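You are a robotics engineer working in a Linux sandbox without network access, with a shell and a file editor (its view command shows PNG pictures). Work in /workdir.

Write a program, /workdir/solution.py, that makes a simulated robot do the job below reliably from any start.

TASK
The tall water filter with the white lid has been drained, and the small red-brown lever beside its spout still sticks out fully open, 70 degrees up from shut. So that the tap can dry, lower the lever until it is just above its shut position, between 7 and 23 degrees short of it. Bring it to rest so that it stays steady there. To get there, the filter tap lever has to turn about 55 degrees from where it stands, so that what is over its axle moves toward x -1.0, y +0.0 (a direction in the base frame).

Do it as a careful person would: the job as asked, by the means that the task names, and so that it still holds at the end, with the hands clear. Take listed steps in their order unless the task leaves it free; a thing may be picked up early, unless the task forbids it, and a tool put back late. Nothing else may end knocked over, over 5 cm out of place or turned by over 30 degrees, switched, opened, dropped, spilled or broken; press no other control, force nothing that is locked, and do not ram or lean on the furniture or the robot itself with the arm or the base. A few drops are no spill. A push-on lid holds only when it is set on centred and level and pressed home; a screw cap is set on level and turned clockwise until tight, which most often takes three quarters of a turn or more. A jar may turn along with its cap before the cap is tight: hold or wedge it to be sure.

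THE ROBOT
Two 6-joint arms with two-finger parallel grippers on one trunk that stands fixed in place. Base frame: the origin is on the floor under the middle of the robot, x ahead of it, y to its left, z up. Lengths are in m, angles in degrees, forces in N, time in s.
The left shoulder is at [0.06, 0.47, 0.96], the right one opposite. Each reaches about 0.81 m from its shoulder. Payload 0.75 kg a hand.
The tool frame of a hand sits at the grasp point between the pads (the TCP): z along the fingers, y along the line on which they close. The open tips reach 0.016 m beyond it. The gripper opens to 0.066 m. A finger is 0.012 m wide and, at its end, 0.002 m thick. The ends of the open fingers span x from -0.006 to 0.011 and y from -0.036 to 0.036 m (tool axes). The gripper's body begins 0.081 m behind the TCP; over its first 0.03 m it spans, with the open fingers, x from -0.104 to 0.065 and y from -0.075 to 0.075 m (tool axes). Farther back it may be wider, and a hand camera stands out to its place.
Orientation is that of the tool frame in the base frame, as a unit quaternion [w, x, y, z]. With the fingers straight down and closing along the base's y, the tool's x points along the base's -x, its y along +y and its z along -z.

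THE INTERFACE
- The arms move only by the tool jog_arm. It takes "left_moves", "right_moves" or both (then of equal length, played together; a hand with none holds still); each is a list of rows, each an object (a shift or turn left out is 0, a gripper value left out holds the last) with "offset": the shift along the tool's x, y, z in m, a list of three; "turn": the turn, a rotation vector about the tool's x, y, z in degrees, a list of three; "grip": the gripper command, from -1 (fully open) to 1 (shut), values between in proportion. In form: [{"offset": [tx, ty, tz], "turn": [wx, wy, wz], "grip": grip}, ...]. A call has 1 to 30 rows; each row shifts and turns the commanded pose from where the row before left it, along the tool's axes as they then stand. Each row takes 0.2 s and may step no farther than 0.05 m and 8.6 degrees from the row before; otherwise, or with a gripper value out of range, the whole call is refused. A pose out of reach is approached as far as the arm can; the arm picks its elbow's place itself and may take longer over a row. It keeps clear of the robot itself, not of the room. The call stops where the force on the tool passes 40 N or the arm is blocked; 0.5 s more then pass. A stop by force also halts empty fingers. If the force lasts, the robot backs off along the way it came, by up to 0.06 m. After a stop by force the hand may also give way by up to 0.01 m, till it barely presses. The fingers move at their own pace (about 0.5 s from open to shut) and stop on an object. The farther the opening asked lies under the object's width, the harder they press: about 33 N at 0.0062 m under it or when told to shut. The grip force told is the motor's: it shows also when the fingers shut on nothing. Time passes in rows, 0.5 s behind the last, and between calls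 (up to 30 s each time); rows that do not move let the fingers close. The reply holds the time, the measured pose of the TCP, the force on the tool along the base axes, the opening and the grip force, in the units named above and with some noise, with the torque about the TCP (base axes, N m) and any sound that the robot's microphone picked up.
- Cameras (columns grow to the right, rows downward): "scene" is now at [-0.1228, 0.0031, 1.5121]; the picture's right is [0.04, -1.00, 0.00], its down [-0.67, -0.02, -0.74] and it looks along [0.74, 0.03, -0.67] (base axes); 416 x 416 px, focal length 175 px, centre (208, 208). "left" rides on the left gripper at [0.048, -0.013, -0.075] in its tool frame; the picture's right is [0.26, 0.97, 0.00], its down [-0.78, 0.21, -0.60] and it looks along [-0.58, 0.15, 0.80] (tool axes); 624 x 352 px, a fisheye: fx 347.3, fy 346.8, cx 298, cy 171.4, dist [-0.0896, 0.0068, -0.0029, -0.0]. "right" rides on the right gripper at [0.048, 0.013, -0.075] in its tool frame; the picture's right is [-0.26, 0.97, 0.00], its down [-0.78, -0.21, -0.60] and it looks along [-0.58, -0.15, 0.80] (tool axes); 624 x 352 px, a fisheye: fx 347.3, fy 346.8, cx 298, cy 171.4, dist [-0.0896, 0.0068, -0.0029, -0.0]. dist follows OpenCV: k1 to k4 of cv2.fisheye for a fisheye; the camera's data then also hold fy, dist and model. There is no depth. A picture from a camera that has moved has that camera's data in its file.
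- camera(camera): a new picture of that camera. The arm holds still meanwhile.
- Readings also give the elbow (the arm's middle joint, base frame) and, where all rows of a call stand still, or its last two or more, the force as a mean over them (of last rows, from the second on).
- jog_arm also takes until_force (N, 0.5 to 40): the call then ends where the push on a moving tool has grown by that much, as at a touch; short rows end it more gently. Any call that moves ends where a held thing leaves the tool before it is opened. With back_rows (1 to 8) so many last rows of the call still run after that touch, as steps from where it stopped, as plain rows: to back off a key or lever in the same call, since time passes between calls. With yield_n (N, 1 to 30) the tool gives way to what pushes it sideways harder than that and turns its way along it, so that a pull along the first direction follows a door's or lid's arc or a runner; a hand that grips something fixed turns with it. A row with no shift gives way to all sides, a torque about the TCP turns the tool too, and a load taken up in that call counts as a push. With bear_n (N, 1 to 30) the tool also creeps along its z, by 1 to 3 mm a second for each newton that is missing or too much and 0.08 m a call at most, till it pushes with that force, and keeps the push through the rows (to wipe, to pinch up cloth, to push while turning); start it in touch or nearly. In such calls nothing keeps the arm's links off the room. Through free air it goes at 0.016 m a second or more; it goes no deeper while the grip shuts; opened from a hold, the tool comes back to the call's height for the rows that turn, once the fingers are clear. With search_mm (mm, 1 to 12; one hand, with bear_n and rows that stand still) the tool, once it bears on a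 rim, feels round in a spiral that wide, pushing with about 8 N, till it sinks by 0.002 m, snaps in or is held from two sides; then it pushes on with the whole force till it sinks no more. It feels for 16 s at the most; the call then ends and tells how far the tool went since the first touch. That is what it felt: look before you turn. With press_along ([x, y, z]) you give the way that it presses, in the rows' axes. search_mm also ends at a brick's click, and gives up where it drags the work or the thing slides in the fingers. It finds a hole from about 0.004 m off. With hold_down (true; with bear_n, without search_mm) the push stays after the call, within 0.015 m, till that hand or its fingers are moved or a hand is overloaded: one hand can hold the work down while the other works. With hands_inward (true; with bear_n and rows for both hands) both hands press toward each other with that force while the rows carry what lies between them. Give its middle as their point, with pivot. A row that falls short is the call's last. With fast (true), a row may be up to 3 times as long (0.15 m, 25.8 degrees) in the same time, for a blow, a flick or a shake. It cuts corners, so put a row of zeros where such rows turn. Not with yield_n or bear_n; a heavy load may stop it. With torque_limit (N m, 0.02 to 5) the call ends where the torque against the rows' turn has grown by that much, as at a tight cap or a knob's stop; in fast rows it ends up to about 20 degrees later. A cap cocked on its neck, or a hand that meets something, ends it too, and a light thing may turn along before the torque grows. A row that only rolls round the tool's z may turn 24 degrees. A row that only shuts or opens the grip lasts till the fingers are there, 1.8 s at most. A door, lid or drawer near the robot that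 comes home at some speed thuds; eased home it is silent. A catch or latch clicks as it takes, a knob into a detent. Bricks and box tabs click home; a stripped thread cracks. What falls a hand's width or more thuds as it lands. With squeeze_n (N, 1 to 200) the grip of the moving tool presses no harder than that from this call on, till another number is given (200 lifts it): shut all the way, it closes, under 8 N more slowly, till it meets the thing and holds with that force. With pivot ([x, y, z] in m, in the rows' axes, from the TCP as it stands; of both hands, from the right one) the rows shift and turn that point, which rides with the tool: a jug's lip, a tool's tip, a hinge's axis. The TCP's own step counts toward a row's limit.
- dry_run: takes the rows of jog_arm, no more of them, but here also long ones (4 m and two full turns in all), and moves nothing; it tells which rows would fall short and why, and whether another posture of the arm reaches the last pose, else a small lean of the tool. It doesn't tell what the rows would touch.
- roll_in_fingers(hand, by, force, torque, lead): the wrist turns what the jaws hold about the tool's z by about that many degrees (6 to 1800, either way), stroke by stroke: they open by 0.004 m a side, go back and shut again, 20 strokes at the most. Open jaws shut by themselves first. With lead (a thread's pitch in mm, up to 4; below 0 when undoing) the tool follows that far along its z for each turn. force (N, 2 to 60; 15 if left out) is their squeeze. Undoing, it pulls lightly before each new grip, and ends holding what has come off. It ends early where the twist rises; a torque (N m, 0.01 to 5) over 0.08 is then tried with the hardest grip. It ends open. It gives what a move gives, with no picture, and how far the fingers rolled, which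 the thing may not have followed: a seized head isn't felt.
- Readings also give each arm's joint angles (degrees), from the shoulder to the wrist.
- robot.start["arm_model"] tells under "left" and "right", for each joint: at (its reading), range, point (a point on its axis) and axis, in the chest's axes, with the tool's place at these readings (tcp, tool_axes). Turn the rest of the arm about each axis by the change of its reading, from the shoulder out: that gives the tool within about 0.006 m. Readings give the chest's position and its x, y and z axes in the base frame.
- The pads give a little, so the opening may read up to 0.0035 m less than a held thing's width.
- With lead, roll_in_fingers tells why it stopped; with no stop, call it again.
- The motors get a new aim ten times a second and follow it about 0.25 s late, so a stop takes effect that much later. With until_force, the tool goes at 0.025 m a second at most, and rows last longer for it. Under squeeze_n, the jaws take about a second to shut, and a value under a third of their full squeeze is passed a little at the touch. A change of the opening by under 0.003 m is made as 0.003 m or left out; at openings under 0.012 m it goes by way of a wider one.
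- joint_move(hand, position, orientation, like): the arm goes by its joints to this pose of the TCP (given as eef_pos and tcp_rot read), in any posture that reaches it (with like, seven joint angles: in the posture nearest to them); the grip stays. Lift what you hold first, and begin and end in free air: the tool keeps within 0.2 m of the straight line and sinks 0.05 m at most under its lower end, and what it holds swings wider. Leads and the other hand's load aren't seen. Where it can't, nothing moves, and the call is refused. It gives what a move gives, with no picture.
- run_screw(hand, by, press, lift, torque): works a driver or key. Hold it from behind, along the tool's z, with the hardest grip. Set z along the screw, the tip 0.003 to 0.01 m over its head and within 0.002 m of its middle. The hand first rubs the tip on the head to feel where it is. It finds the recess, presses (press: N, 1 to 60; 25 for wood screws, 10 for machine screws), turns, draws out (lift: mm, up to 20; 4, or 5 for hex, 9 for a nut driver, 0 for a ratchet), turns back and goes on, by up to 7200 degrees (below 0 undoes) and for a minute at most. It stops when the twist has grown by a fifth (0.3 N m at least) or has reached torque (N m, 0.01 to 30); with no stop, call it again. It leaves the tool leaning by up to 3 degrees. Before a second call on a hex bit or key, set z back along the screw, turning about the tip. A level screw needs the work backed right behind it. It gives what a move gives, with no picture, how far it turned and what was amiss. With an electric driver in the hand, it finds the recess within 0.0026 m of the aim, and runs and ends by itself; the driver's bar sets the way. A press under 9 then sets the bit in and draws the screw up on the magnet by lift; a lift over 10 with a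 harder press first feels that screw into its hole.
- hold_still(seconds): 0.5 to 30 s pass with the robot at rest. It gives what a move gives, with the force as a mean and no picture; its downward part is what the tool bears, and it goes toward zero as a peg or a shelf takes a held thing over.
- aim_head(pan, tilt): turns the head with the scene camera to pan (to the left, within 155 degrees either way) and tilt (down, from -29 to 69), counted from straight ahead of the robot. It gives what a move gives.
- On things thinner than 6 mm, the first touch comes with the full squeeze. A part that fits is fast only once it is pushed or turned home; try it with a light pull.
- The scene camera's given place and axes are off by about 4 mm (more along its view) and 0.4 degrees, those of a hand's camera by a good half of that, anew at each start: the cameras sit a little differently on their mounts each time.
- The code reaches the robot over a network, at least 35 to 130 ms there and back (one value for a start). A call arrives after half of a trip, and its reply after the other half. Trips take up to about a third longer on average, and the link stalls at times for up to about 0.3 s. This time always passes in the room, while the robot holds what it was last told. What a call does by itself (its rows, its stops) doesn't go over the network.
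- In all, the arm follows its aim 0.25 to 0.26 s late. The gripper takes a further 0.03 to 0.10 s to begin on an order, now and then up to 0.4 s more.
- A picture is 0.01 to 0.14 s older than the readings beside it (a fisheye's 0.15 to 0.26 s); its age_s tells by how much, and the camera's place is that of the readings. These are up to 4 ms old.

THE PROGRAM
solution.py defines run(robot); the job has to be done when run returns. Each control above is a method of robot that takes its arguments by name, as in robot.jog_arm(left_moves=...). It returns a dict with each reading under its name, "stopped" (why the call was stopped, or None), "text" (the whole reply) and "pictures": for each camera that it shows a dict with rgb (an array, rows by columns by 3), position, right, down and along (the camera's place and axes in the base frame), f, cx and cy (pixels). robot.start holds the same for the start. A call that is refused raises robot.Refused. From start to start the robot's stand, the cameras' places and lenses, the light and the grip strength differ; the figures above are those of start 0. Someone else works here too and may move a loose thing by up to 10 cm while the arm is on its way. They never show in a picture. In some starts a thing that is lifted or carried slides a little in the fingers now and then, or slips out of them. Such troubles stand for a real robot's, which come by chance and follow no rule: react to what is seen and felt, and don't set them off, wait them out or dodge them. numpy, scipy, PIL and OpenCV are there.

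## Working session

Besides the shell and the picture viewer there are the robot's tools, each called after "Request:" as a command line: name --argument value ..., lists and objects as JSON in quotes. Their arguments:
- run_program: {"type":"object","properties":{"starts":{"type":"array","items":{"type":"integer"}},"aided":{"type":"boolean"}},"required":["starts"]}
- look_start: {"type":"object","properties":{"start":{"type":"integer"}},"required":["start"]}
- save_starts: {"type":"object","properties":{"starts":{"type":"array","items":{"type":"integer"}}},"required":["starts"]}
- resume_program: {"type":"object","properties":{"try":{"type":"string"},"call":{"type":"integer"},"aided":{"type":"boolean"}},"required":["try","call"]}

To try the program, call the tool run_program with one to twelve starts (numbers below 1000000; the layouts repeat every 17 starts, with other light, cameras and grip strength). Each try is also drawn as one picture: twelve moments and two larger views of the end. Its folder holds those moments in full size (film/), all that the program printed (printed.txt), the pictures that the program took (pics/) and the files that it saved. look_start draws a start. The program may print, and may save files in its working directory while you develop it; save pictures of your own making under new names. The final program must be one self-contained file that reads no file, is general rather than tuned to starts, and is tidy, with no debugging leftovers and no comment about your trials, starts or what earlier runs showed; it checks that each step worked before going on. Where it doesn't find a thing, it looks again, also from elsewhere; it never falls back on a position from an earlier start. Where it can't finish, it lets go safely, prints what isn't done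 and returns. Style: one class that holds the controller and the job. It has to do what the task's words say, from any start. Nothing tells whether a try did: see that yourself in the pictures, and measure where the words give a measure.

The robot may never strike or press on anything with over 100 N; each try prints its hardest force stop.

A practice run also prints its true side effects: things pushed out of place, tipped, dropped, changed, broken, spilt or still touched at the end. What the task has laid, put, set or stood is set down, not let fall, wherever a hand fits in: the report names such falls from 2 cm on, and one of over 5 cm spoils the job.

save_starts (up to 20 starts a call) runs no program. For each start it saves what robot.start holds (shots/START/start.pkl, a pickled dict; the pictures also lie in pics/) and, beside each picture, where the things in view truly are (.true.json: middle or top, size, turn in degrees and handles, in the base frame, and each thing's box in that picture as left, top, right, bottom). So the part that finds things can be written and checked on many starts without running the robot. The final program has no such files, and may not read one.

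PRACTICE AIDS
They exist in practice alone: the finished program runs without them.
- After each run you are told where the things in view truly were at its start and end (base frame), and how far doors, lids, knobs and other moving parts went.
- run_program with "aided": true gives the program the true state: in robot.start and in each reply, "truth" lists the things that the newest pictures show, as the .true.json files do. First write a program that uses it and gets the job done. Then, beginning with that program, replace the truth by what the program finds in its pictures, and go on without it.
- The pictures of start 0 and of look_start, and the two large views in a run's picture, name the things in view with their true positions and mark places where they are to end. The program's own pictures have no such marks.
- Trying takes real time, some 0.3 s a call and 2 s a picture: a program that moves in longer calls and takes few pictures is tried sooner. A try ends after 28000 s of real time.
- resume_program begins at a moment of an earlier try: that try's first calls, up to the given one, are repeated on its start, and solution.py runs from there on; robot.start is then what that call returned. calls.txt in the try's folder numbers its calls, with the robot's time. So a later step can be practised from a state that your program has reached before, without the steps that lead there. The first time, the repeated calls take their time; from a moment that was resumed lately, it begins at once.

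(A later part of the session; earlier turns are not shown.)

View /workdir/dev/m1.png

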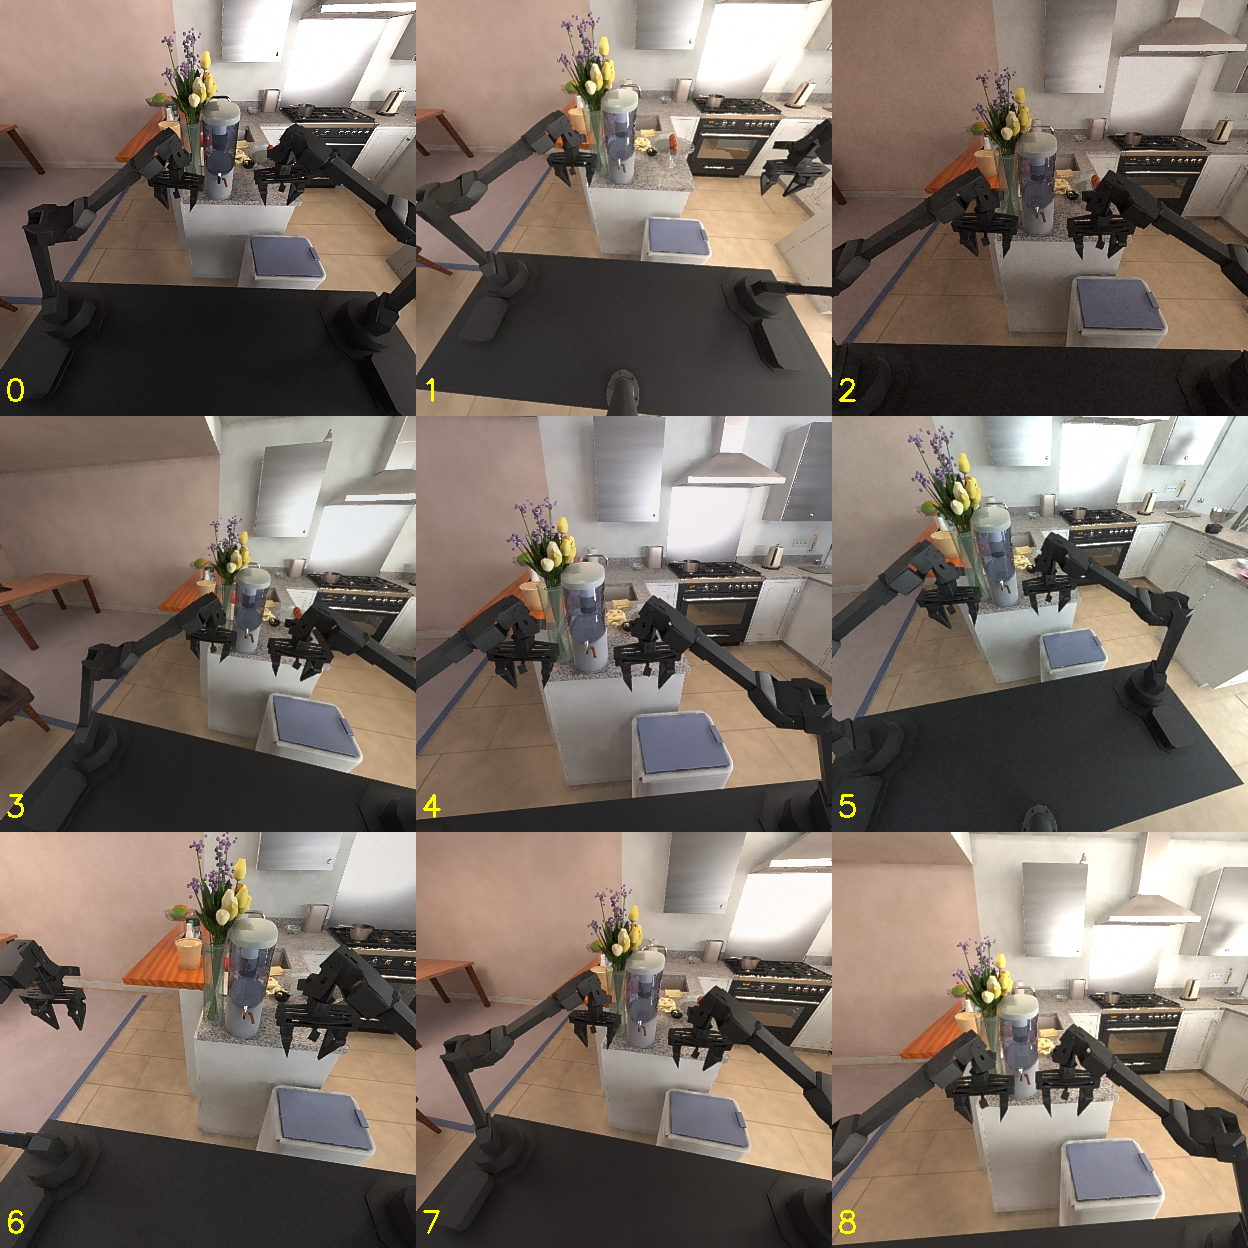

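View /workdir/dev/m2.png

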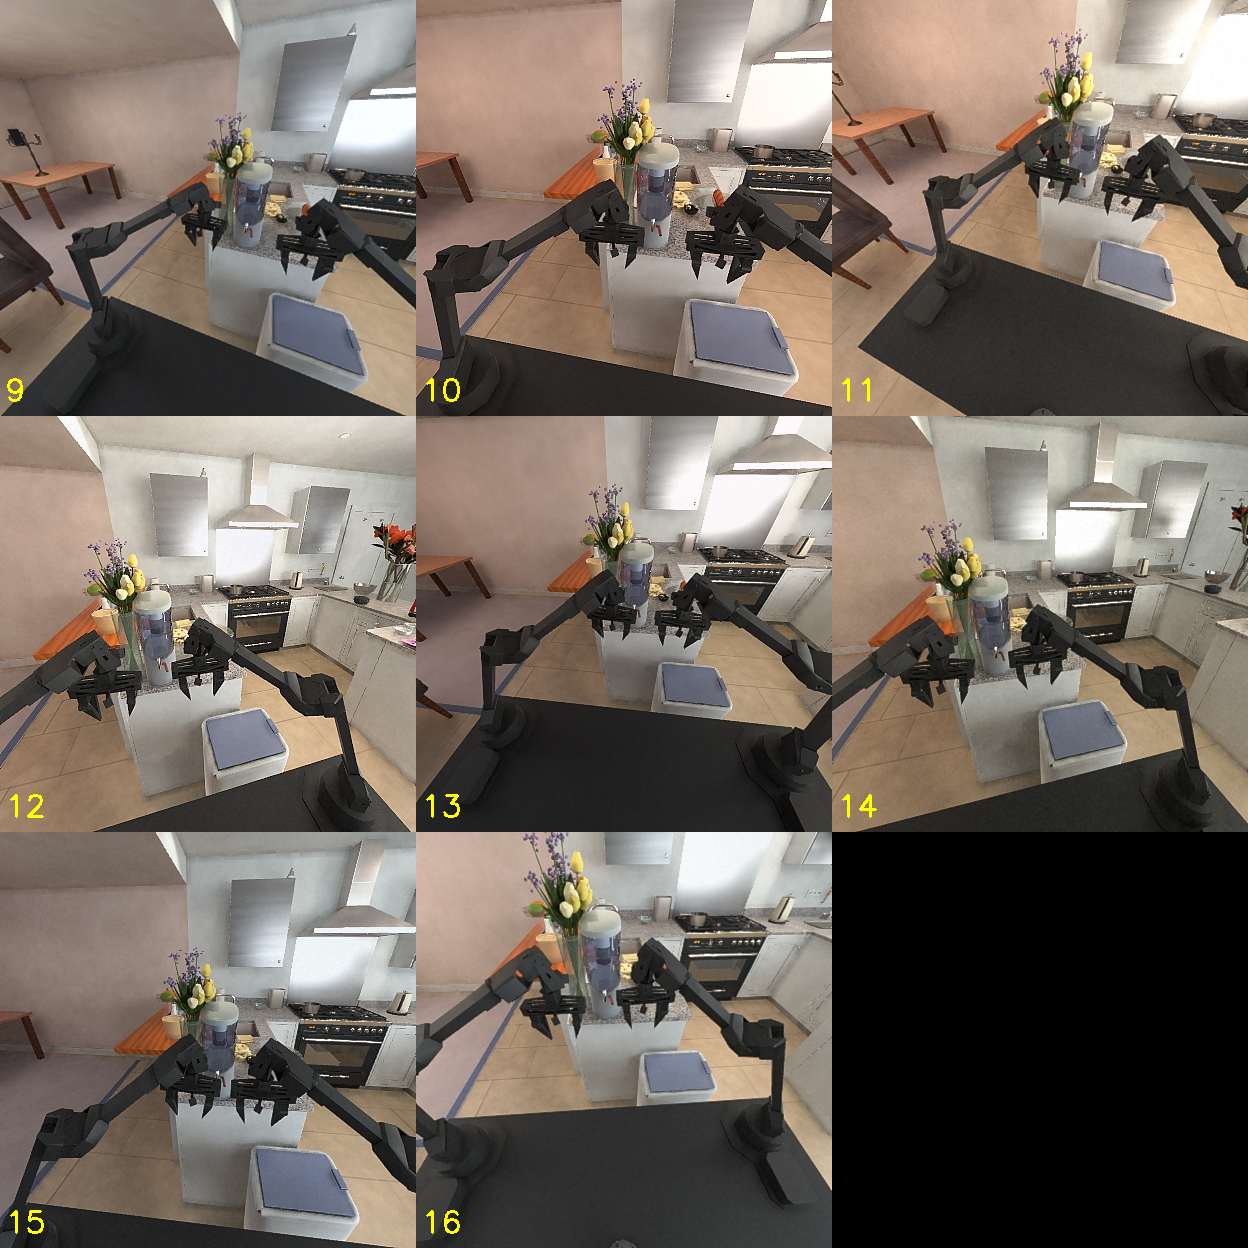

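```bash
cd /workdir; cat > dev/lib.py <<'E'
import numpy as np, cv2, pickle
from scipy.spatial.transform import Rotation as Rot

def quat_R(q):
    return Rot.from_quat([q[1],q[2],q[3],q[0]]).as_matrix()
def R_quat(R):
    q=Rot.from_matrix(R).as_quat(); return [float(q[3]),float(q[0]),float(q[1]),float(q[2])]
def frame(z,x):
    z=np.array(z,float); z/=np.linalg.norm(z); x=np.array(x,float); x-=z*(x@z); x/=np.linalg.norm(x)
    return np.stack([x,np.cross(z,x),z],1)
def direction(yaw,pitch):
    y,p=np.radians([yaw,pitch]); return np.array([np.cos(y)*np.cos(p),np.sin(y)*np.cos(p),-np.sin(p)])
def rows_between(p0,R0,p1,R1,step=0.04,ang=8,grip=None,n=None):
    rv=Rot.from_matrix(R0.T@R1).as_rotvec()
    if n is None: n=int(max(1,np.ceil(np.linalg.norm(p1-p0)/step),np.ceil(np.degrees(np.linalg.norm(rv))/ang)))
    rows=[];R=R0
    for i in range(n):
        r={'offset':[float(v) for v in R.T@(p1-p0)/n],'turn':[float(v) for v in np.degrees(rv)/n]}
        if grip is not None: r['grip']=grip
        rows.append(r); R=R@Rot.from_rotvec(rv/n).as_matrix()
    return rows
class Ex:
    def __init__(s,robot):
        s.r=robot; s.last=robot.start; s.log=[]
    def pose(s,h):
        return np.array(s.last[h+'_eef_pos']),quat_R(s.last[h+'_tcp_rot'])
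    def go(s,h,p,R,grip=None,step=0.04,verbose=True,**kw):
        p0,R0=s.pose(h); p=np.array(p,float)
        rows=rows_between(p0,R0,p,R,step=step,grip=grip)
        for i in range(0,len(rows),30):
            s.last=s.r.jog_arm(**{h+'_moves':rows[i:i+30]},**kw)
        p1,R1=s.pose(h)
        if verbose: print(h,'go',p.round(4),'err mm',((p1-p)*1000).round(1),'deg',np.degrees(Rot.from_matrix(R1@R.T).as_rotvec()).round(1),s.last['stopped'],s.last[h+'_joint angles'],'pics',list(s.last.get('pictures',{})))
        return s.last
    def pic(s,c,tag=None):
        r=s.r.camera(camera=c); 
        s.log.append((tag,c,r)); return r['pictures'][c]
    def save(s):
        pickle.dump(s.log,open('log.pkl','wb'))
E
cat > dev/e1.py <<'E'
def run(robot):
    e=Ex(robot)
    t=[x for x in robot.start['truth'] if 'lever' in x['name']][0] if isinstance(robot.start['truth'],list) else None
    print(robot.start['truth'])
    c=np.array(t['centre'])
    # left out of the way
    p,R=e.pose('left'); e.go('left',[0.28,0.3,1.16],R)
    z=direction(30,0); R=frame(z,[0.5,-0.87,0])
    r=e.go('right',c-z*0.2,R); print(r['text'])
    e.pic('right')
    e.go('right',c-z*0.1,R); e.pic('right')
    z=direction(45,0); R=frame(z,[0.5,-0.87,0])
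    e.go('right',c-z*0.06,R); e.pic('right')
    z=direction(54,0); R=frame(z,[0.5,-0.87,0])
    e.go('right',c+[0,-0.04,0],R); r=e.pic('right')
    print(e.log[-1][2]['text'])
    e.go('right',c+[-0.08,-0.08,0],R)
    z=direction(10,0); R=frame(z,[0,0,-1])
    e.go('right',c+[-0.06,0,-0.03],R); e.pic('right')
    z=direction(10,-20); R=frame(z,[0,0,-1])
    e.go('right',c+[-0.06,0,-0.03],R); e.pic('right')
    e.pic('scene')
    e.save()
E
cat dev/lib.py dev/e1.py > solution.py
```

```text
(no output)
```

Request:
run_program --starts '[0]' --aided true

```text
start 0: the program ran to its end; ended at 15 s after 15 calls; force stops 0; side effects: none; picture: runs/003_start0/film.png
truly, at the start (base frame, m): filter tap lever middle [0.564, -0.048, 1.055], turned to 70.0 degrees (shut 0.0, open 70.0)
truly, at the end (base frame, m): filter tap lever middle [0.564, -0.048, 1.055], turned to 70.0 degrees (shut 0.0, open 70.0); water filter tank middle [0.717, -0.022, 1.055], turned -90.0 degrees; slim vase middle [0.727, 0.115, 1.09], turned -90.0 degrees; filter top tank middle [0.715, -0.022, 1.216], turned -90.0 degrees; filter lid middle [0.715, -0.023, 1.314], turned -90.0 degrees; tied tulip bunch middle [0.73, 0.104, 1.241], turned -90.0 degrees
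truly, parts that move: filter tap lever turns from 0 (shut) to 70 (open) degrees: 70 at the start, 70 to 70 on the way, 70 at the end
[{'name': 'filter tap lever', 'centre': [0.564, -0.048, 1.055], 'handles': [[0.551, -0.053, 1.052]], 'moves': 'turns', 'axis': [0.0, 1.0, 0.0], 'pivot': [0.58, -0.035, 1.06], 'now': 70.0, 'shut_open': [0.0, 70.0]}]
left go [0.28 0.3  1.16] err mm [ 0.   0.3 -0.5] deg [-0.1  0.8  0. ] None [37.5, -11.8, 0.0, 83.7, 0.2, 109.4, 37.4] pics []
right go [ 0.3908 -0.148   1.055 ] err mm [-1.9  1.6  6.6] deg [ 0.8 -0.2 -0.2] None [55.2, -1.6, 0.0, 133.9, -145.2, 48.6, 65.6] pics []
time: 5.9
left_eef_pos: [0.2798, 0.3021, 1.1588]
left_tcp_rot: [-0.01, 0.0, 1.0, 0.006]
left_ft_force: [8.5, -7.1, 8.2]
left_ft_torque: [0.2, 0.23, 0.02]
left_opening: 0.066
left_finger_force: 0.0
left_joint angles: [37.3, -12.0, 0.0, 84.0, 0.2, 109.3, 37.3]
left_elbow: [0.0572, 0.4728, 1.2663]
right_eef_pos: [0.3889, -0.1464, 1.0616]
right_tcp_rot: [0.617, -0.607, 0.356, -0.353]
right_ft_force: [2.1, 2.4, 7.6]
right_ft_torque: [-0.19, 0.39, 0.15]
right_opening: 0.066
right_finger_force: 0.1
right_joint angles: [55.2, -1.6, 0.0, 133.9, -145.2, 48.6, 65.6]
right_elbow: [0.0891, -0.428, 1.2621]
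right joints allow a turn about the tool's z of: [110.0, -240.0]
chest position: [0.0001, 0.0001, 0.96]
chest axes: [[1.0, 0.0, 0.0], [0.0, 1.0, 0.0], [0.0, 0.0, 1.0]]
head pan, tilt: [2.1, 42.3]
right go [ 0.4774 -0.098   1.055 ] err mm [-2.  -1.5 -4.6] deg [-0.6  0.3  0.2] None [48.1, 13.4, 0.0, 114.9, -152.1, 41.1, 68.0] pics []
right go [ 0.5216 -0.0904  1.055 ] err mm [-19.5  -2.4  -3.7] deg [-0.1  0.3 -6.7] None [41.6, 16.2, 0.0, 110.4, -174.5, 36.5, 85.6] pics []
right go [ 0.564 -0.088  1.055] err mm [-60.7  -4.3  -3.9] deg [ -0.1   0.4 -15.6] None [41.5, 16.4, 0.0, 110.2, -174.4, 36.3, 85.6] pics []
taken
right go [ 0.484 -0.128  1.055] err mm [19.5 35.8 -3.7] deg [ -0.1   0.4 -15.7] None [41.5, 16.4, 0.0, 110.1, -174.4, 36.3, 85.6] pics []
right go [ 0.504 -0.048  1.025] err mm [ 0.4 -0.3 -2.1] deg [-1.  -0.3  0.6] None [57.2, 31.1, 0.0, 91.7, -117.1, 54.7, 130.5] pics []
right go [ 0.504 -0.048  1.025] err mm [-1.1  2.4 -0.9] deg [ 0.1  0.9 -0.3] None [56.9, 40.2, 0.0, 89.7, -133.5, 73.6, 144.1] pics []
```

```bash
cd /workdir; ls -R runs/003_start0; cat runs/003_start0/calls.txt
```

```text
runs/003_start0:
calls.txt
film
film.png
log.pkl
pics
printed.txt
solution.py

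runs/003_start0/film:
00_0s.png
01_0s.png
02_6s.png
03_6s.png
04_6s.png
05_14s.png
06_14s.png
07_15s.png
08_15s.png
09_15s.png
10_15s.png
11_15s.png

runs/003_start0/pics:
000_left.json
000_left.png
000_right.json
000_right.png
000_scene.json
000_scene.png
004_right.json
004_right.png
006_right.json
006_right.png
008_right.json
008_right.png
010_right.json
010_right.png
014_right.json
014_right.png
016_right.json
016_right.png
017_scene.json
017_scene.png
1 1.6 s jog_arm
2 5.9 s jog_arm
3 6.0 s camera
4 7.3 s jog_arm
5 7.5 s camera
6 8.5 s jog_arm
7 8.7 s camera
8 9.5 s jog_arm
9 9.7 s camera
10 10.6 s jog_arm
11 13.6 s jog_arm
12 13.8 s camera
13 15.0 s jog_arm
14 15.2 s camera
15 15.3 s camera
```

View /workdir/runs/003_start0/film.png

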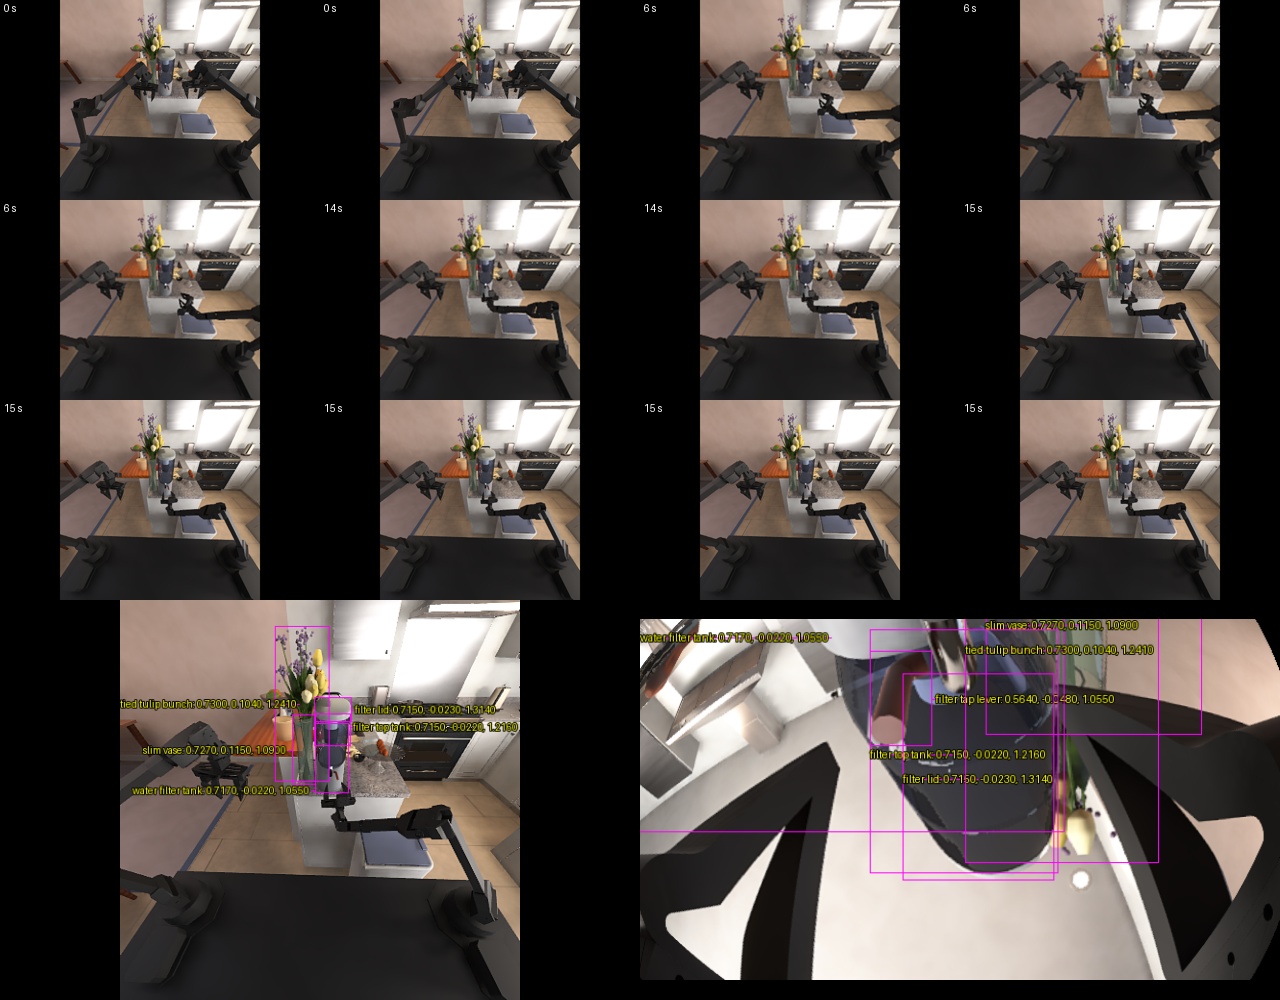

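```bash
cd /workdir; cat > dev/mont.py <<'E'
import sys,cv2,numpy as np
out=sys.argv[1]; cols=int(sys.argv[2]); fs=sys.argv[3:]
ims=[cv2.imread(f) for f in fs]
H=max(i.shape[0] for i in ims);W=max(i.shape[1] for i in ims)
o=[]
for i,f in zip(ims,fs):
    c=np.zeros((H,W,3),np.uint8);c[:i.shape[0],:i.shape[1]]=i
    cv2.putText(c,f.split('/')[-1],(5,15),0,0.5,(0,255,255),1);o.append(c)
while len(o)%cols:o.append(np.zeros((H,W,3),np.uint8))
cv2.imwrite(out,np.vstack([np.hstack(o[k:k+cols]) for k in range(0,len(o),cols)]))
E
python3 dev/mont.py dev/m.png 2 runs/003_start0/pics/0{04,06,08,10,14,16}_right.png
```

```text
(no output)
```

View /workdir/dev/m.png

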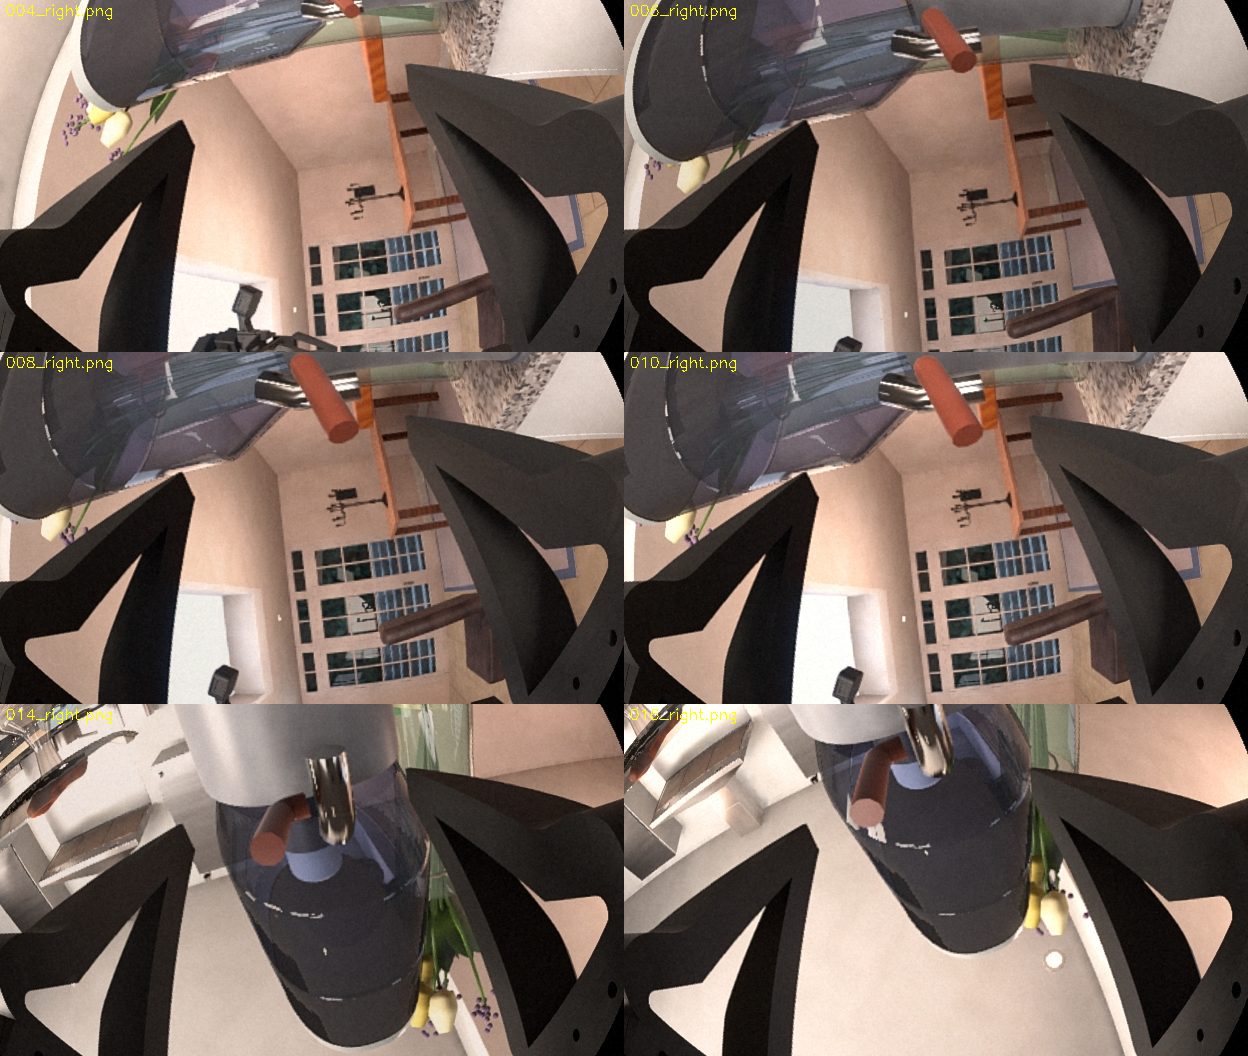

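```bash
cd /workdir; cat > dev/kin.py <<'E'
import sys; sys.path.insert(0,'dev')
from lib import *
from scipy.optimize import least_squares
def fk(m,q):
    R=np.eye(3);t=np.zeros(3)
    for a,p,ax,qq in zip(m['at'],m['point'],m['axis'],q):
        ax=np.array(ax,float)
        if not ax.any(): continue
        Rj=Rot.from_rotvec(ax/np.linalg.norm(ax)*np.radians(qq-a)).as_matrix();p=np.array(p)
        t=t+R@(p-Rj@p);R=R@Rj
    return R@np.array(m['tcp'])+t+[0,0,0.96],R@np.array(m['tool_axes']).T
def ik(m,p,R,q0):
    idx=[0,1,3,4,5,6]
    def f(x):
        q=np.zeros(7);q[idx]=x;pp,RR=fk(m,q)
        return np.r_[(pp-p)*1000,np.degrees(Rot.from_matrix(RR@R.T).as_rotvec())]
    r=least_squares(f,np.array(q0,float)[idx]);q=np.zeros(7);q[idx]=r.x
    return q.round(0),round(float(np.abs(r.fun).max()),1)
if __name__=='__main__':
    d=pickle.load(open('shots/0/start.pkl','rb'));m=d['arm_model']['right']
    print(fk(m,[41.6, 16.2, 0.0, 110.4, -174.5, 36.5, 85.6]))
    for y in(-0.053,0.047):
      for yaw in (0,20,35,50,65):
        for pitch in (-15,0,30):
            z=direction(yaw,pitch);R=frame(z,direction(yaw-90,0))
            print(y,yaw,pitch,*ik(m,np.array([0.545,y,1.045]),R,[45,20,0,100,0,-30 if pitch<20 else 30,-90]))
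E
python3 dev/kin.py
python3 - <<'E'
import pickle,numpy as np,cv2,json
ims=[]
for s in range(17):
    d=pickle.load(open(f'/workdir/shots/{s}/start.pkl','rb'));p=d['pictures']['scene']
    c=np.array(json.load(open(f'/workdir/shots/{s}/pics/000_scene.true.json'))['things'][0]['centre'])-p['position']
    u=int(p['cx']+p['f']*c@p['right']/(c@p['along']));v=int(p['cy']+p['f']*c@p['down']/(c@p['along']))
    ims.append(cv2.resize(p['rgb'][v-20:v+20,u-20:u+20],None,fx=5,fy=5,interpolation=cv2.INTER_NEAREST))
ims.append(ims[0]*0)
cv2.imwrite('/workdir/dev/m.png',np.vstack([np.hstack(ims[i*6:i*6+6]) for i in range(3)])[...,::-1])
d=pickle.load(open('/workdir/runs/003_start0/log.pkl','rb'))
for t,c,r in d[-2:]: print(r.keys(), r['truth'])
E
```

```text
(array([ 0.50195698, -0.09255369,  1.05174919]), array([[ 0.62089091, -0.00375005,  0.78387182],
       [-0.78392418, -0.00172246,  0.62084084],
       [-0.00102282, -1.00002845, -0.00401642]]))
-0.053 0 -15 [  55.   43.    0.   76.   58.  -69. -140.] 0.0
-0.053 0 0 [  56.   37.    0.   76.   75.  -59. -153.] 0.0
-0.053 0 30 [ 53.  35.   0.  60. -57.  56. -16.] 0.0
-0.053 20 -15 [  49.   35.    0.   91.   34.  -58. -118.] 0.0
-0.053 20 0 [  50.   29.    0.   91.   49.  -41. -131.] 0.0
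-0.053 20 30 [ 48.  27.   0.  74. -50.  32. -30.] 0.0
-0.053 35 -15 [ 43.  33.   0.  95.  10. -54. -98.] 0.0
-0.053 35 0 [  43.   26.    0.   95.   16.  -33. -103.] 0.0
-0.053 35 30 [ 43.  24.   0.  79. -22.  19. -66.] 0.0
-0.053 50 -15 [ 37.  33.   0.  95. -16. -55. -77.] 0.0
-0.053 50 0 [ 37.  27.   0.  95. -25. -34. -69.] 0.0
-0.053 50 30 [  37.   24.    0.   78.   32.   21. -127.] 0.0
-0.053 65 -15 [ 31.  36.   0.  89. -39. -60. -58.] 0.0
-0.053 65 0 [ 31.  30.   0.  89. -55. -44. -44.] 0.0
-0.053 65 30 [  32.   28.    0.   73.   52.   36. -154.] 0.0
0.047 0 -15 [  61.   65.    0.   33.   69.  -64. -163.] 0.0
0.047 0 0 [  61.   61.    0.   31.   89.  -61. -178.] 0.0
0.047 0 30 [ 58.  62.   0.  11. -50.  66. -31.] 5.3
0.047 20 -15 [  56.   50.    0.   63.   47.  -52. -134.] 0.0
0.047 20 0 [  56.   44.    0.   63.   68.  -40. -153.] 0.0
0.047 20 30 [ 55.  47.   0.  38. -42.  48. -40.] 0.0
0.047 35 -15 [  51.   45.    0.   72.   22.  -45. -111.] 0.0
0.047 35 0 [  51.   39.    0.   72.   39.  -27. -126.] 0.0
0.047 35 30 [ 51.  41.   0.  50. -25.  33. -60.] 0.0
0.047 50 -15 [ 46.  44.   0.  74.  -6. -43. -84.] 0.0
0.047 50 0 [ 46.  38.   0.  74. -11. -23. -80.] 0.0
0.047 50 30 [ 46.  39.   0.  52.   8.  29. -99.] 0.0
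0.047 65 -15 [ 40.  47.   0.  69. -33. -47. -59.] 0.0
0.047 65 0 [ 40.  41.   0.  69. -54. -32. -41.] 0.0
0.047 65 30 [  41.   43.    0.   46.   34.   38. -131.] 0.0
dict_keys(['stopped', 'text', 'taken', 'truth', 'pictures']) [{'name': 'filter tap lever', 'centre': [0.564, -0.048, 1.055], 'handles': [[0.551, -0.053, 1.052]], 'moves': 'turns', 'axis': [0.0, 1.0, 0.0], 'pivot': [0.58, -0.035, 1.06], 'now': 70.0, 'shut_open': [0.0, 70.0]}, {'name': 'water filter tank', 'centre': [0.717, -0.022, 1.055], 'size': [0.157, 0.311, 0.29], 'yaw': -90.0, 'tilt': 0, 'foot_top_z': [0.91, 1.2]}, {'name': 'slim vase', 'centre': [0.727, 0.115, 1.09], 'size': [0.1, 0.099, 0.36], 'yaw': -90.0, 'tilt': 0, 'foot_top_z': [0.91, 1.27]}, {'name': 'filter top tank', 'centre': [0.715, -0.022, 1.216], 'size': [0.157, 0.314, 0.172], 'yaw': -90.0, 'tilt': 0, 'foot_top_z': [1.13, 1.302]}, {'name': 'filter lid', 'centre': [0.715, -0.023, 1.314], 'size': [0.158, 0.316, 0.025], 'yaw': -90.0, 'tilt': 0, 'foot_top_z': [1.302, 1.327]}, {'name': 'tied tulip bunch', 'centre': [0.73, 0.104, 1.241], 'size': [0.206, 0.335, 0.639], 'yaw': -90.0, 'tilt': 2, 'foot_top_z': [0.917, 1.565]}]
dict_keys(['stopped', 'text', 'taken', 'truth', 'pictures']) [{'name': 'filter tap lever', 'centre': [0.564, -0.048, 1.055], 'handles': [[0.551, -0.053, 1.052]], 'moves': 'turns', 'axis': [0.0, 1.0, 0.0], 'pivot': [0.58, -0.035, 1.06], 'now': 70.0, 'shut_open': [0.0, 70.0]}, {'name': 'water filter tank', 'centre': [0.717, -0.022, 1.055], 'size': [0.157, 0.311, 0.29], 'yaw': -90.0, 'tilt': 0, 'foot_top_z': [0.91, 1.2]}, {'name': 'slim vase', 'centre': [0.727, 0.115, 1.09], 'size': [0.1, 0.099, 0.36], 'yaw': -90.0, 'tilt': 0, 'foot_top_z': [0.91, 1.27]}, {'name': 'filter top tank', 'centre': [0.715, -0.022, 1.216], 'size': [0.157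, 0.314, 0.172], 'yaw': -90.0, 'tilt': 0, 'foot_top_z': [1.13, 1.302]}, {'name': 'filter lid', 'centre': [0.715, -0.023, 1.314], 'size': [0.158, 0.316, 0.025], 'yaw': -90.0, 'tilt': 0, 'foot_top_z': [1.302, 1.327]}, {'name': 'tied tulip bunch', 'centre': [0.73, 0.104, 1.241], 'size': [0.206, 0.335, 0.639], 'yaw': -90.0, 'tilt': 2, 'foot_top_z': [0.917, 1.565]}]
```

View /workdir/dev/m.png

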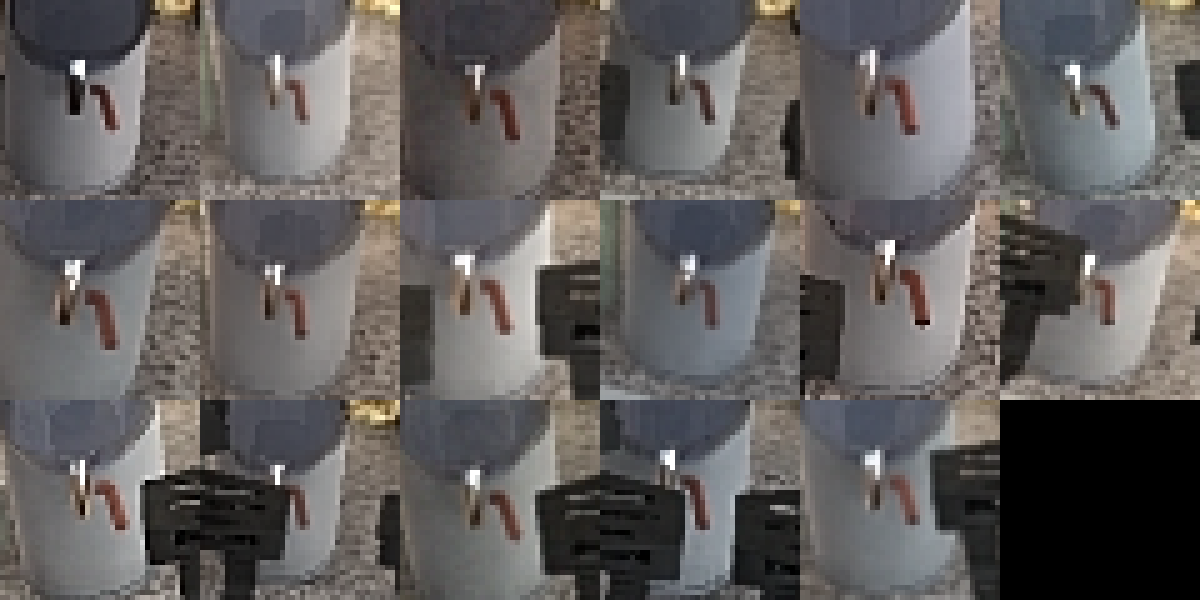

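```bash
cd /workdir; cat > dev/e2.py <<'E'
def rollframe(yaw,pitch,roll):
    z=direction(yaw,pitch); R=frame(z,direction(yaw-90,0))
    return R@Rot.from_rotvec([0,0,np.radians(roll)]).as_matrix()
def run(robot):
    e=Ex(robot)
    t=[x for x in robot.start['truth'] if 'lever' in x['name']][0]
    c=np.array(t['handles'][0])
    p,R=e.pose('left'); e.go('left',[0.28,0.35,1.16],R)
    R=rollframe(45,30,0)
    e.last=robot.joint_move(hand='right',position=[float(v) for v in c-R[:,2]*0.14],orientation=R_quat(R),like=[45,20,0,80,0,30,-90]); print(e.last['text'])
    e.pic('right')
    for yaw,pitch,roll,grip in [(45,30,0,1),(45,30,-30,1),(45,35,30,1),(55,35,0,1),(35,35,0,1),(45,35,0,1)]:
        R=rollframe(yaw,pitch,roll)
        e.go('right',c-R[:,2]*0.045,R,grip=grip); e.pic('right',(yaw,pitch,roll))
    # small steps
    for d,n in [((0,0,0),3),((-0.001,0,0),8),((0.001,0,0),8),((0,0,0.001),8),((0,0,-0.001),8),((0,-0.001,0),6),((0,0.001,0),6)]:
        for i in range(n):
            p0,R0=e.pose('right')
            e.last=robot.jog_arm(right_moves=[{'offset':[float(v) for v in R0.T@np.array(d)]}])
            p1,R1=e.pose('right')
            print(d,((p1-p0)*1000).round(1),np.degrees(Rot.from_matrix(R1@R0.T).as_rotvec()).round(2),e.last['right_ft_force'],e.last['right_joint angles'],e.last['time'])
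    e.save()
E
cat dev/lib.py dev/e2.py > solution.py
```

```text
(no output)
```

Request:
run_program --starts '[2]' --aided true

```text
start 2: the program ran to its end; ended at 53 s after 62 calls; force stops 0; side effects: none; picture: runs/004_start2/film.png
truly, at the start (base frame, m): filter tap lever middle [0.564, 0.002, 1.055], turned to 70.0 degrees (shut 0.0, open 70.0)
truly, at the end (base frame, m): filter tap lever middle [0.564, 0.002, 1.055], turned to 70.0 degrees (shut 0.0, open 70.0); water filter tank middle [0.717, 0.028, 1.055], turned -90.0 degrees; filter top tank middle [0.715, 0.028, 1.216], turned -90.0 degrees; slim vase middle [0.727, 0.165, 1.09], turned -90.0 degrees; filter lid middle [0.715, 0.027, 1.314], turned -90.0 degrees; tied tulip bunch middle [0.73, 0.154, 1.241], turned -90.0 degrees; glass cake stand middle [0.864, -0.285, 0.977], turned -90.0 degrees
truly, parts that move: filter tap lever turns from 0 (shut) to 70 (open) degrees: 70 at the start, 70 to 70 on the way, 70 at the end
 2.8, 32.3, -93.2] 34.9
(0, 0, 0.001) [-0.1 -0.3  0.2] [-0.14  0.06  0.02] [-9.2, -7.5, -8.1] [43.2, 25.0, 0.0, 68.3, 2.8, 32.5, -93.2] 35.7
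(0, 0, 0.001) [-0.2 -0.1  0.9] [ 0.06  0.14 -0.05] [-9.1, -6.6, -7.5] [43.2, 25.0, 0.0, 68.1, 2.8, 32.8, -93.2] 36.5
(0, 0, -0.001) [0.4 0.  1. ] [ 0.08 -0.2   0.03] [-9.4, -7.8, -7.7] [43.1, 25.0, 0.0, 68.0, 2.8, 32.8, -93.2] 37.3
(0, 0, -0.001) [0.1 0.  0.4] [0. 0. 0.] [-6.7, -6.8, -6.1] [43.1, 25.0, 0.0, 68.0, 2.8, 32.8, -93.2] 38.1
(0, 0, -0.001) [0.1 0.1 0.3] [ 0.09 -0.04  0.02] [5.4, 3.8, 1.3] [43.1, 25.0, 0.0, 67.9, 2.8, 32.7, -93.2] 39.0
(0, 0, -0.001) [0.3 0.2 0.5] [ 0.1  -0.15 -0.07] [6.7, 4.9, 4.0] [43.1, 25.0, 0.0, 67.9, 2.8, 32.5, -93.2] 39.8
(0, 0, -0.001) [0.2 0.3 0.5] [ 0.09 -0.04  0.02] [6.0, 4.6, 3.4] [43.1, 25.0, 0.0, 68.0, 2.8, 32.4, -93.2] 40.6
(0, 0, -0.001) [0.2 0.1 0.3] [ 0.14 -0.06 -0.02] [8.6, 6.5, 4.9] [43.1, 25.0, 0.0, 68.0, 2.8, 32.2, -93.2] 41.4
(0, 0, -0.001) [0.1 0.1 0. ] [ 0.03 -0.18  0.06] [7.7, 6.1, 5.1] [43.1, 25.0, 0.0, 68.0, 2.8, 32.2, -93.2] 42.3
(0, 0, -0.001) [0.2 0.1 0.2] [0. 0. 0.] [8.4, 8.7, 6.1] [43.1, 25.0, 0.0, 68.1, 2.8, 32.0, -93.2] 43.1
(0, -0.001, 0) [-0.2 -0.1 -2.1] [0. 0. 0.] [8.7, 9.7, 6.4] [43.1, 25.0, 0.0, 68.4, 2.9, 31.8, -93.2] 43.9
(0, -0.001, 0) [-0.5 -0.4 -2.2] [-0.18  0.24 -0.05] [9.7, 10.7, 6.1] [43.1, 25.0, 0.0, 68.7, 3.0, 31.7, -93.4] 44.7
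(0, -0.001, 0) [-0.1 -1.1 -3. ] [-0.2   0.19  0.05] [12.2, 12.0, 5.8] [43.0, 25.0, 0.0, 69.1, 3.2, 31.5, -93.6] 45.5
(0, -0.001, 0) [ 0.2 -0.6 -1.9] [-0.09  0.04 -0.02] [13.7, 13.8, 5.4] [43.0, 25.0, 0.0, 69.4, 3.3, 31.4, -93.8] 46.3
(0, -0.001, 0) [ 0.4 -0.5 -0.2] [0. 0. 0.] [12.6, 12.4, 4.1] [42.9, 24.9, 0.0, 69.5, 3.5, 31.4, -94.0] 47.1
(0, -0.001, 0) [ 0.4 -1.1 -1.1] [-0.08  0.2  -0.03] [13.9, 13.3, 5.1] [42.8, 24.9, 0.0, 69.7, 3.6, 31.3, -94.2] 48.0
(0, 0.001, 0) [ 0.  -0.1 -0.1] [0. 0. 0.] [12.6, 13.2, 5.8] [42.8, 24.9, 0.0, 69.7, 3.6, 31.3, -94.2] 48.8
(0, 0.001, 0) [ 0.  -0.2 -0.1] [0. 0. 0.] [9.0, 8.0, 2.6] [42.8, 24.9, 0.0, 69.8, 3.6, 31.3, -94.2] 49.6
(0, 0.001, 0) [ 0.3 -0.1  0.1] [-0.13 -0.05 -0.07] [-1.1, -2.1, -3.5] [42.8, 24.9, 0.0, 69.8, 3.3, 31.3, -93.9] 50.4
(0, 0.001, 0) [0.  0.1 0.4] [ 0.05 -0.13 -0.03] [-6.3, -7.0, -7.3] [42.8, 24.9, 0.0, 69.7, 3.2, 31.3, -93.8] 51.2
(0, 0.001, 0) [-0.6  0.4  0.7] [ 0.14 -0.06 -0.02] [-8.6, -10.0, -8.7] [42.9, 24.9, 0.0, 69.6, 3.1, 31.3, -93.6] 52.0
(0, 0.001, 0) [0.3 0.8 2.7] [ 0.12 -0.11  0.07] [-10.3, -10.8, -8.4] [42.9, 24.9, 0.0, 69.3, 3.0, 31.4, -93.5] 52.9
```

```bash
cd /workdir; cut -c1-170 runs/004_start2/printed.txt | head -55; python3 dev/mont.py dev/m.png 2 $(ls runs/004_start2/pics/*_right.png | tail -7)
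```

```text
left go [0.28 0.35 1.16] err mm [ 3.3 -1.9  1.3] deg [-0.3  0.2 -0.1] None [28.4, -16.4, 0.0, 87.6, 0.2, 109.4, 28.3] pics []
time: 4.6
left_eef_pos: [0.283, 0.3496, 1.1607]
left_tcp_rot: [-0.006, 0.0, 1.0, 0.001]
left_ft_force: [8.6, -6.6, 7.6]
left_ft_torque: [-0.1, -0.38, 0.03]
left_opening: 0.066
left_finger_force: 0.1
left_joint angles: [28.2, -16.5, 0.0, 87.9, 0.3, 109.4, 28.2]
left_elbow: [0.0349, 0.4828, 1.2648]
right_eef_pos: [0.4682, -0.0838, 1.0983]
right_tcp_rot: [-0.444, 0.81, -0.338, 0.18]
right_ft_force: [14.3, 13.6, 4.8]
right_ft_torque: [-0.2, 0.3, 0.02]
right_opening: 0.066
right_finger_force: 0.1
right_joint angles: [42.6, 7.3, 0.0, 91.1, 5.4, 24.4, -95.9]
right_elbow: [0.1319, -0.404, 1.2501]
chest position: [0.0, 0.0001, 0.9598]
chest axes: [[1.0, 0.0, 0.0], [0.0, 1.0, 0.0], [0.0, 0.0, 1.0]]
head pan, tilt: [1.0, 32.7]
right go [ 0.5234 -0.0306  1.0745] err mm [-3.5 -6.5 16.4] deg [ 0.4 -1.2 -0.1] None [42.7, 20.0, 0.0, 76.5, 4.2, 22.3, -95.4] pics []
right go [ 0.5234 -0.0306  1.0745] err mm [0.8 0.9 0.3] deg [0.3 0.2 0.2] None [42.8, 22.4, 0.0, 75.3, 5.9, 22.2, -126.5] pics []
right go [ 0.5249 -0.0291  1.0778] err mm [-0.1  0.8  0.4] deg [-0.3 -0.9  0.5] None [43.1, 24.2, 0.0, 69.0, 3.0, 31.5, -64.7] pics []
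right go [ 0.5299 -0.0332  1.0778] err mm [-0.9  0.5 -0.2] deg [ 0.4  0.3 -0.6] None [39.0, 25.4, 0.0, 67.3, 22.7, 35.3, -117.4] pics []
right go [ 0.5208 -0.0241  1.0778] err mm [ 2.3 -1.3 -1.6] deg [-0.3  0.3  0.3] None [46.7, 25.3, 0.0, 67.4, -16.7, 34.5, -69.5] pics []
right go [ 0.5249 -0.0291  1.0778] err mm [ 1.   4.3 -6.4] deg [-0.3  0.3 -0.1] None [43.3, 25.4, 0.0, 68.1, 2.4, 32.0, -93.0] pics []
(0, 0, 0) [-0.4  0.2 -0.3] [ 0.24  0.18 -0.02] [10.6, 10.5, 6.0] [43.3, 25.4, 0.0, 68.2, 2.7, 31.9, -93.1] 15.1
(0, 0, 0) [ 0.  -0.1 -0.2] [-0.14  0.06  0.02] [9.2, 9.7, 4.6] [43.3, 25.3, 0.0, 68.2, 2.7, 31.9, -93.1] 15.9
(0, 0, 0) [ 0.  -0.1 -0.2] [0. 0. 0.] [9.3, 9.9, 4.6] [43.3, 25.3, 0.0, 68.3, 2.7, 31.9, -93.1] 16.8
(-0.001, 0, 0) [ 0.  -0.1 -0.7] [0. 0. 0.] [11.5, 13.2, 5.7] [43.3, 25.3, 0.0, 68.4, 2.8, 31.8, -93.1] 17.6
(-0.001, 0, 0) [-0.2 -0.5 -1.6] [-0.15  0.17  0.01] [12.7, 12.5, 4.7] [43.2, 25.3, 0.0, 68.7, 2.8, 31.8, -93.1] 18.4
(-0.001, 0, 0) [-0.3 -0.4 -1. ] [-0.14  0.06  0.02] [14.8, 13.2, 5.9] [43.2, 25.3, 0.0, 68.8, 2.6, 31.7, -93.1] 19.2
(-0.001, 0, 0) [-0.1 -0.7 -3. ] [-0.22  0.15 -0.09] [16.0, 14.2, 5.0] [43.2, 25.3, 0.0, 69.3, 2.6, 31.6, -93.0] 20.0
(-0.001, 0, 0) [-0.3  0.2 -0.6] [0. 0. 0.] [16.0, 15.0, 5.1] [43.3, 25.3, 0.0, 69.4, 2.5, 31.4, -92.9] 20.8
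(-0.001, 0, 0) [-1.6  0.6 -1.9] [-0.06  0.13  0.03] [17.1, 14.7, 4.6] [43.4, 25.2, 0.0, 69.7, 2.3, 31.3, -92.6] 21.6
(-0.001, 0, 0) [-1.   0.5 -0.9] [-0.12  0.11 -0.07] [18.5, 15.3, 5.9] [43.6, 25.2, 0.0, 69.9, 2.1, 31.3, -92.4] 22.5
(-0.001, 0, 0) [-0.9 -0.3 -2.3] [-0.05  0.13  0.03] [19.0, 17.4, 3.8] [43.6, 25.2, 0.0, 70.3, 2.0, 31.1, -92.3] 23.3
(0.001, 0, 0) [-0.2  0.   0. ] [0. 0. 0.] [12.2, 12.5, 0.7] [43.6, 25.1, 0.0, 70.4, 2.0, 31.0, -92.3] 24.2
(0.001, 0, 0) [-0.1  0.1  0.2] [0. 0. 0.] [6.2, 6.4, -2.5] [43.6, 25.1, 0.0, 70.4, 2.0, 31.0, -92.3] 25.0
(0.001, 0, 0) [-0.2  0.2  0.3] [0.13 0.06 0.07] [-0.8, -0.4, -6.5] [43.6, 25.1, 0.0, 70.4, 2.1, 31.0, -92.4] 25.9
(0.001, 0, 0) [0.4 0.3 1.5] [ 0.08 -0.2   0.03] [-5.8, -3.0, -8.3] [43.6, 25.1, 0.0, 70.2, 2.2, 31.1, -92.5] 26.6
(0.001, 0, 0) [0.5 0.2 2.2] [ 0.19 -0.08  0.04] [-7.5, -5.4, -8.2] [43.6, 25.1, 0.0, 69.9, 2.3, 31.2, -92.6] 27.5
(0.001, 0, 0) [ 0.8 -0.8  0.4] [0. 0. 0.] [-5.9, -4.3, -7.2] [43.5, 25.1, 0.0, 69.8, 2.5, 31.2, -92.8] 28.3
(0.001, 0, 0) [1.2 0.5 4.5] [ 0.19 -0.35 -0.04] [-10.9, -8.3, -7.7] [43.4, 25.0, 0.0, 69.2, 2.6, 31.4, -92.9] 29.1
(0.001, 0, 0) [ 0.6 -0.4  1.3] [ 0.19 -0.08  0.04] [-11.5, -9.1, -7.7] [43.3, 25.0, 0.0, 69.1, 2.7, 31.4, -93.1] 29.9
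(0, 0, 0.001) [ 0.5 -0.8  0.2] [-0.09  0.04 -0.02] [-11.2, -8.9, -7.3] [43.2, 25.0, 0.0, 69.0, 2.9, 31.6, -93.2] 30.8
(0, 0, 0.001) [ 0.  -0.1  0.2] [0. 0. 0.] [-5.5, -4.8, -5.6] [43.2, 25.0, 0.0, 68.9, 2.9, 31.7, -93.2] 31.6
(0, 0, 0.001) [0.1 0.  0.3] [0. 0. 0.] [-4.5, -4.0, -5.5] [43.2, 25.0, 0.0, 68.9, 2.9, 31.7, -93.2] 32.4
(0, 0, 0.001) [-0.2 -0.4 -0.3] [-0.24  0.1  -0.  ] [-9.0, -6.8, -6.9] [43.2, 25.0, 0.0, 68.9, 2.9, 31.9, -93.2] 33.2
(0, 0, 0.001) [0.2 0.3 2.2] [ 0.14 -0.06 -0.02] [-9.0, -8.7, -7.9] [43.2, 25.0, 0.0, 68.5, 2.8, 32.3, -93.2] 34.0
(0, 0, 0.001) [0.1 0.  0.4] [0. 0. 0.] [-6.0, -4.0, -6.6] [43.2, 25.0, 0.0, 68.4, 2.8, 32.3, -93.2] 34.9
(0, 0, 0.001) [-0.1 -0.3  0.2] [-0.14  0.06  0.02] [-9.2, -7.5, -8.1] [43.2, 25.0, 0.0, 68.3, 2.8, 32.5, -93.2] 35.7
(0, 0, 0.001) [-0.2 -0.1  0.9] [ 0.06  0.14 -0.05] [-9.1, -6.6, -7.5] [43.2, 25.0, 0.0, 68.1, 2.8, 32.8, -93.2] 36.5
(0, 0, -0.001) [0.4 0.  1. ] [ 0.08 -0.2   0.03] [-9.4, -7.8, -7.7] [43.1, 25.0, 0.0, 68.0, 2.8, 32.8, -93.2] 37.3
```

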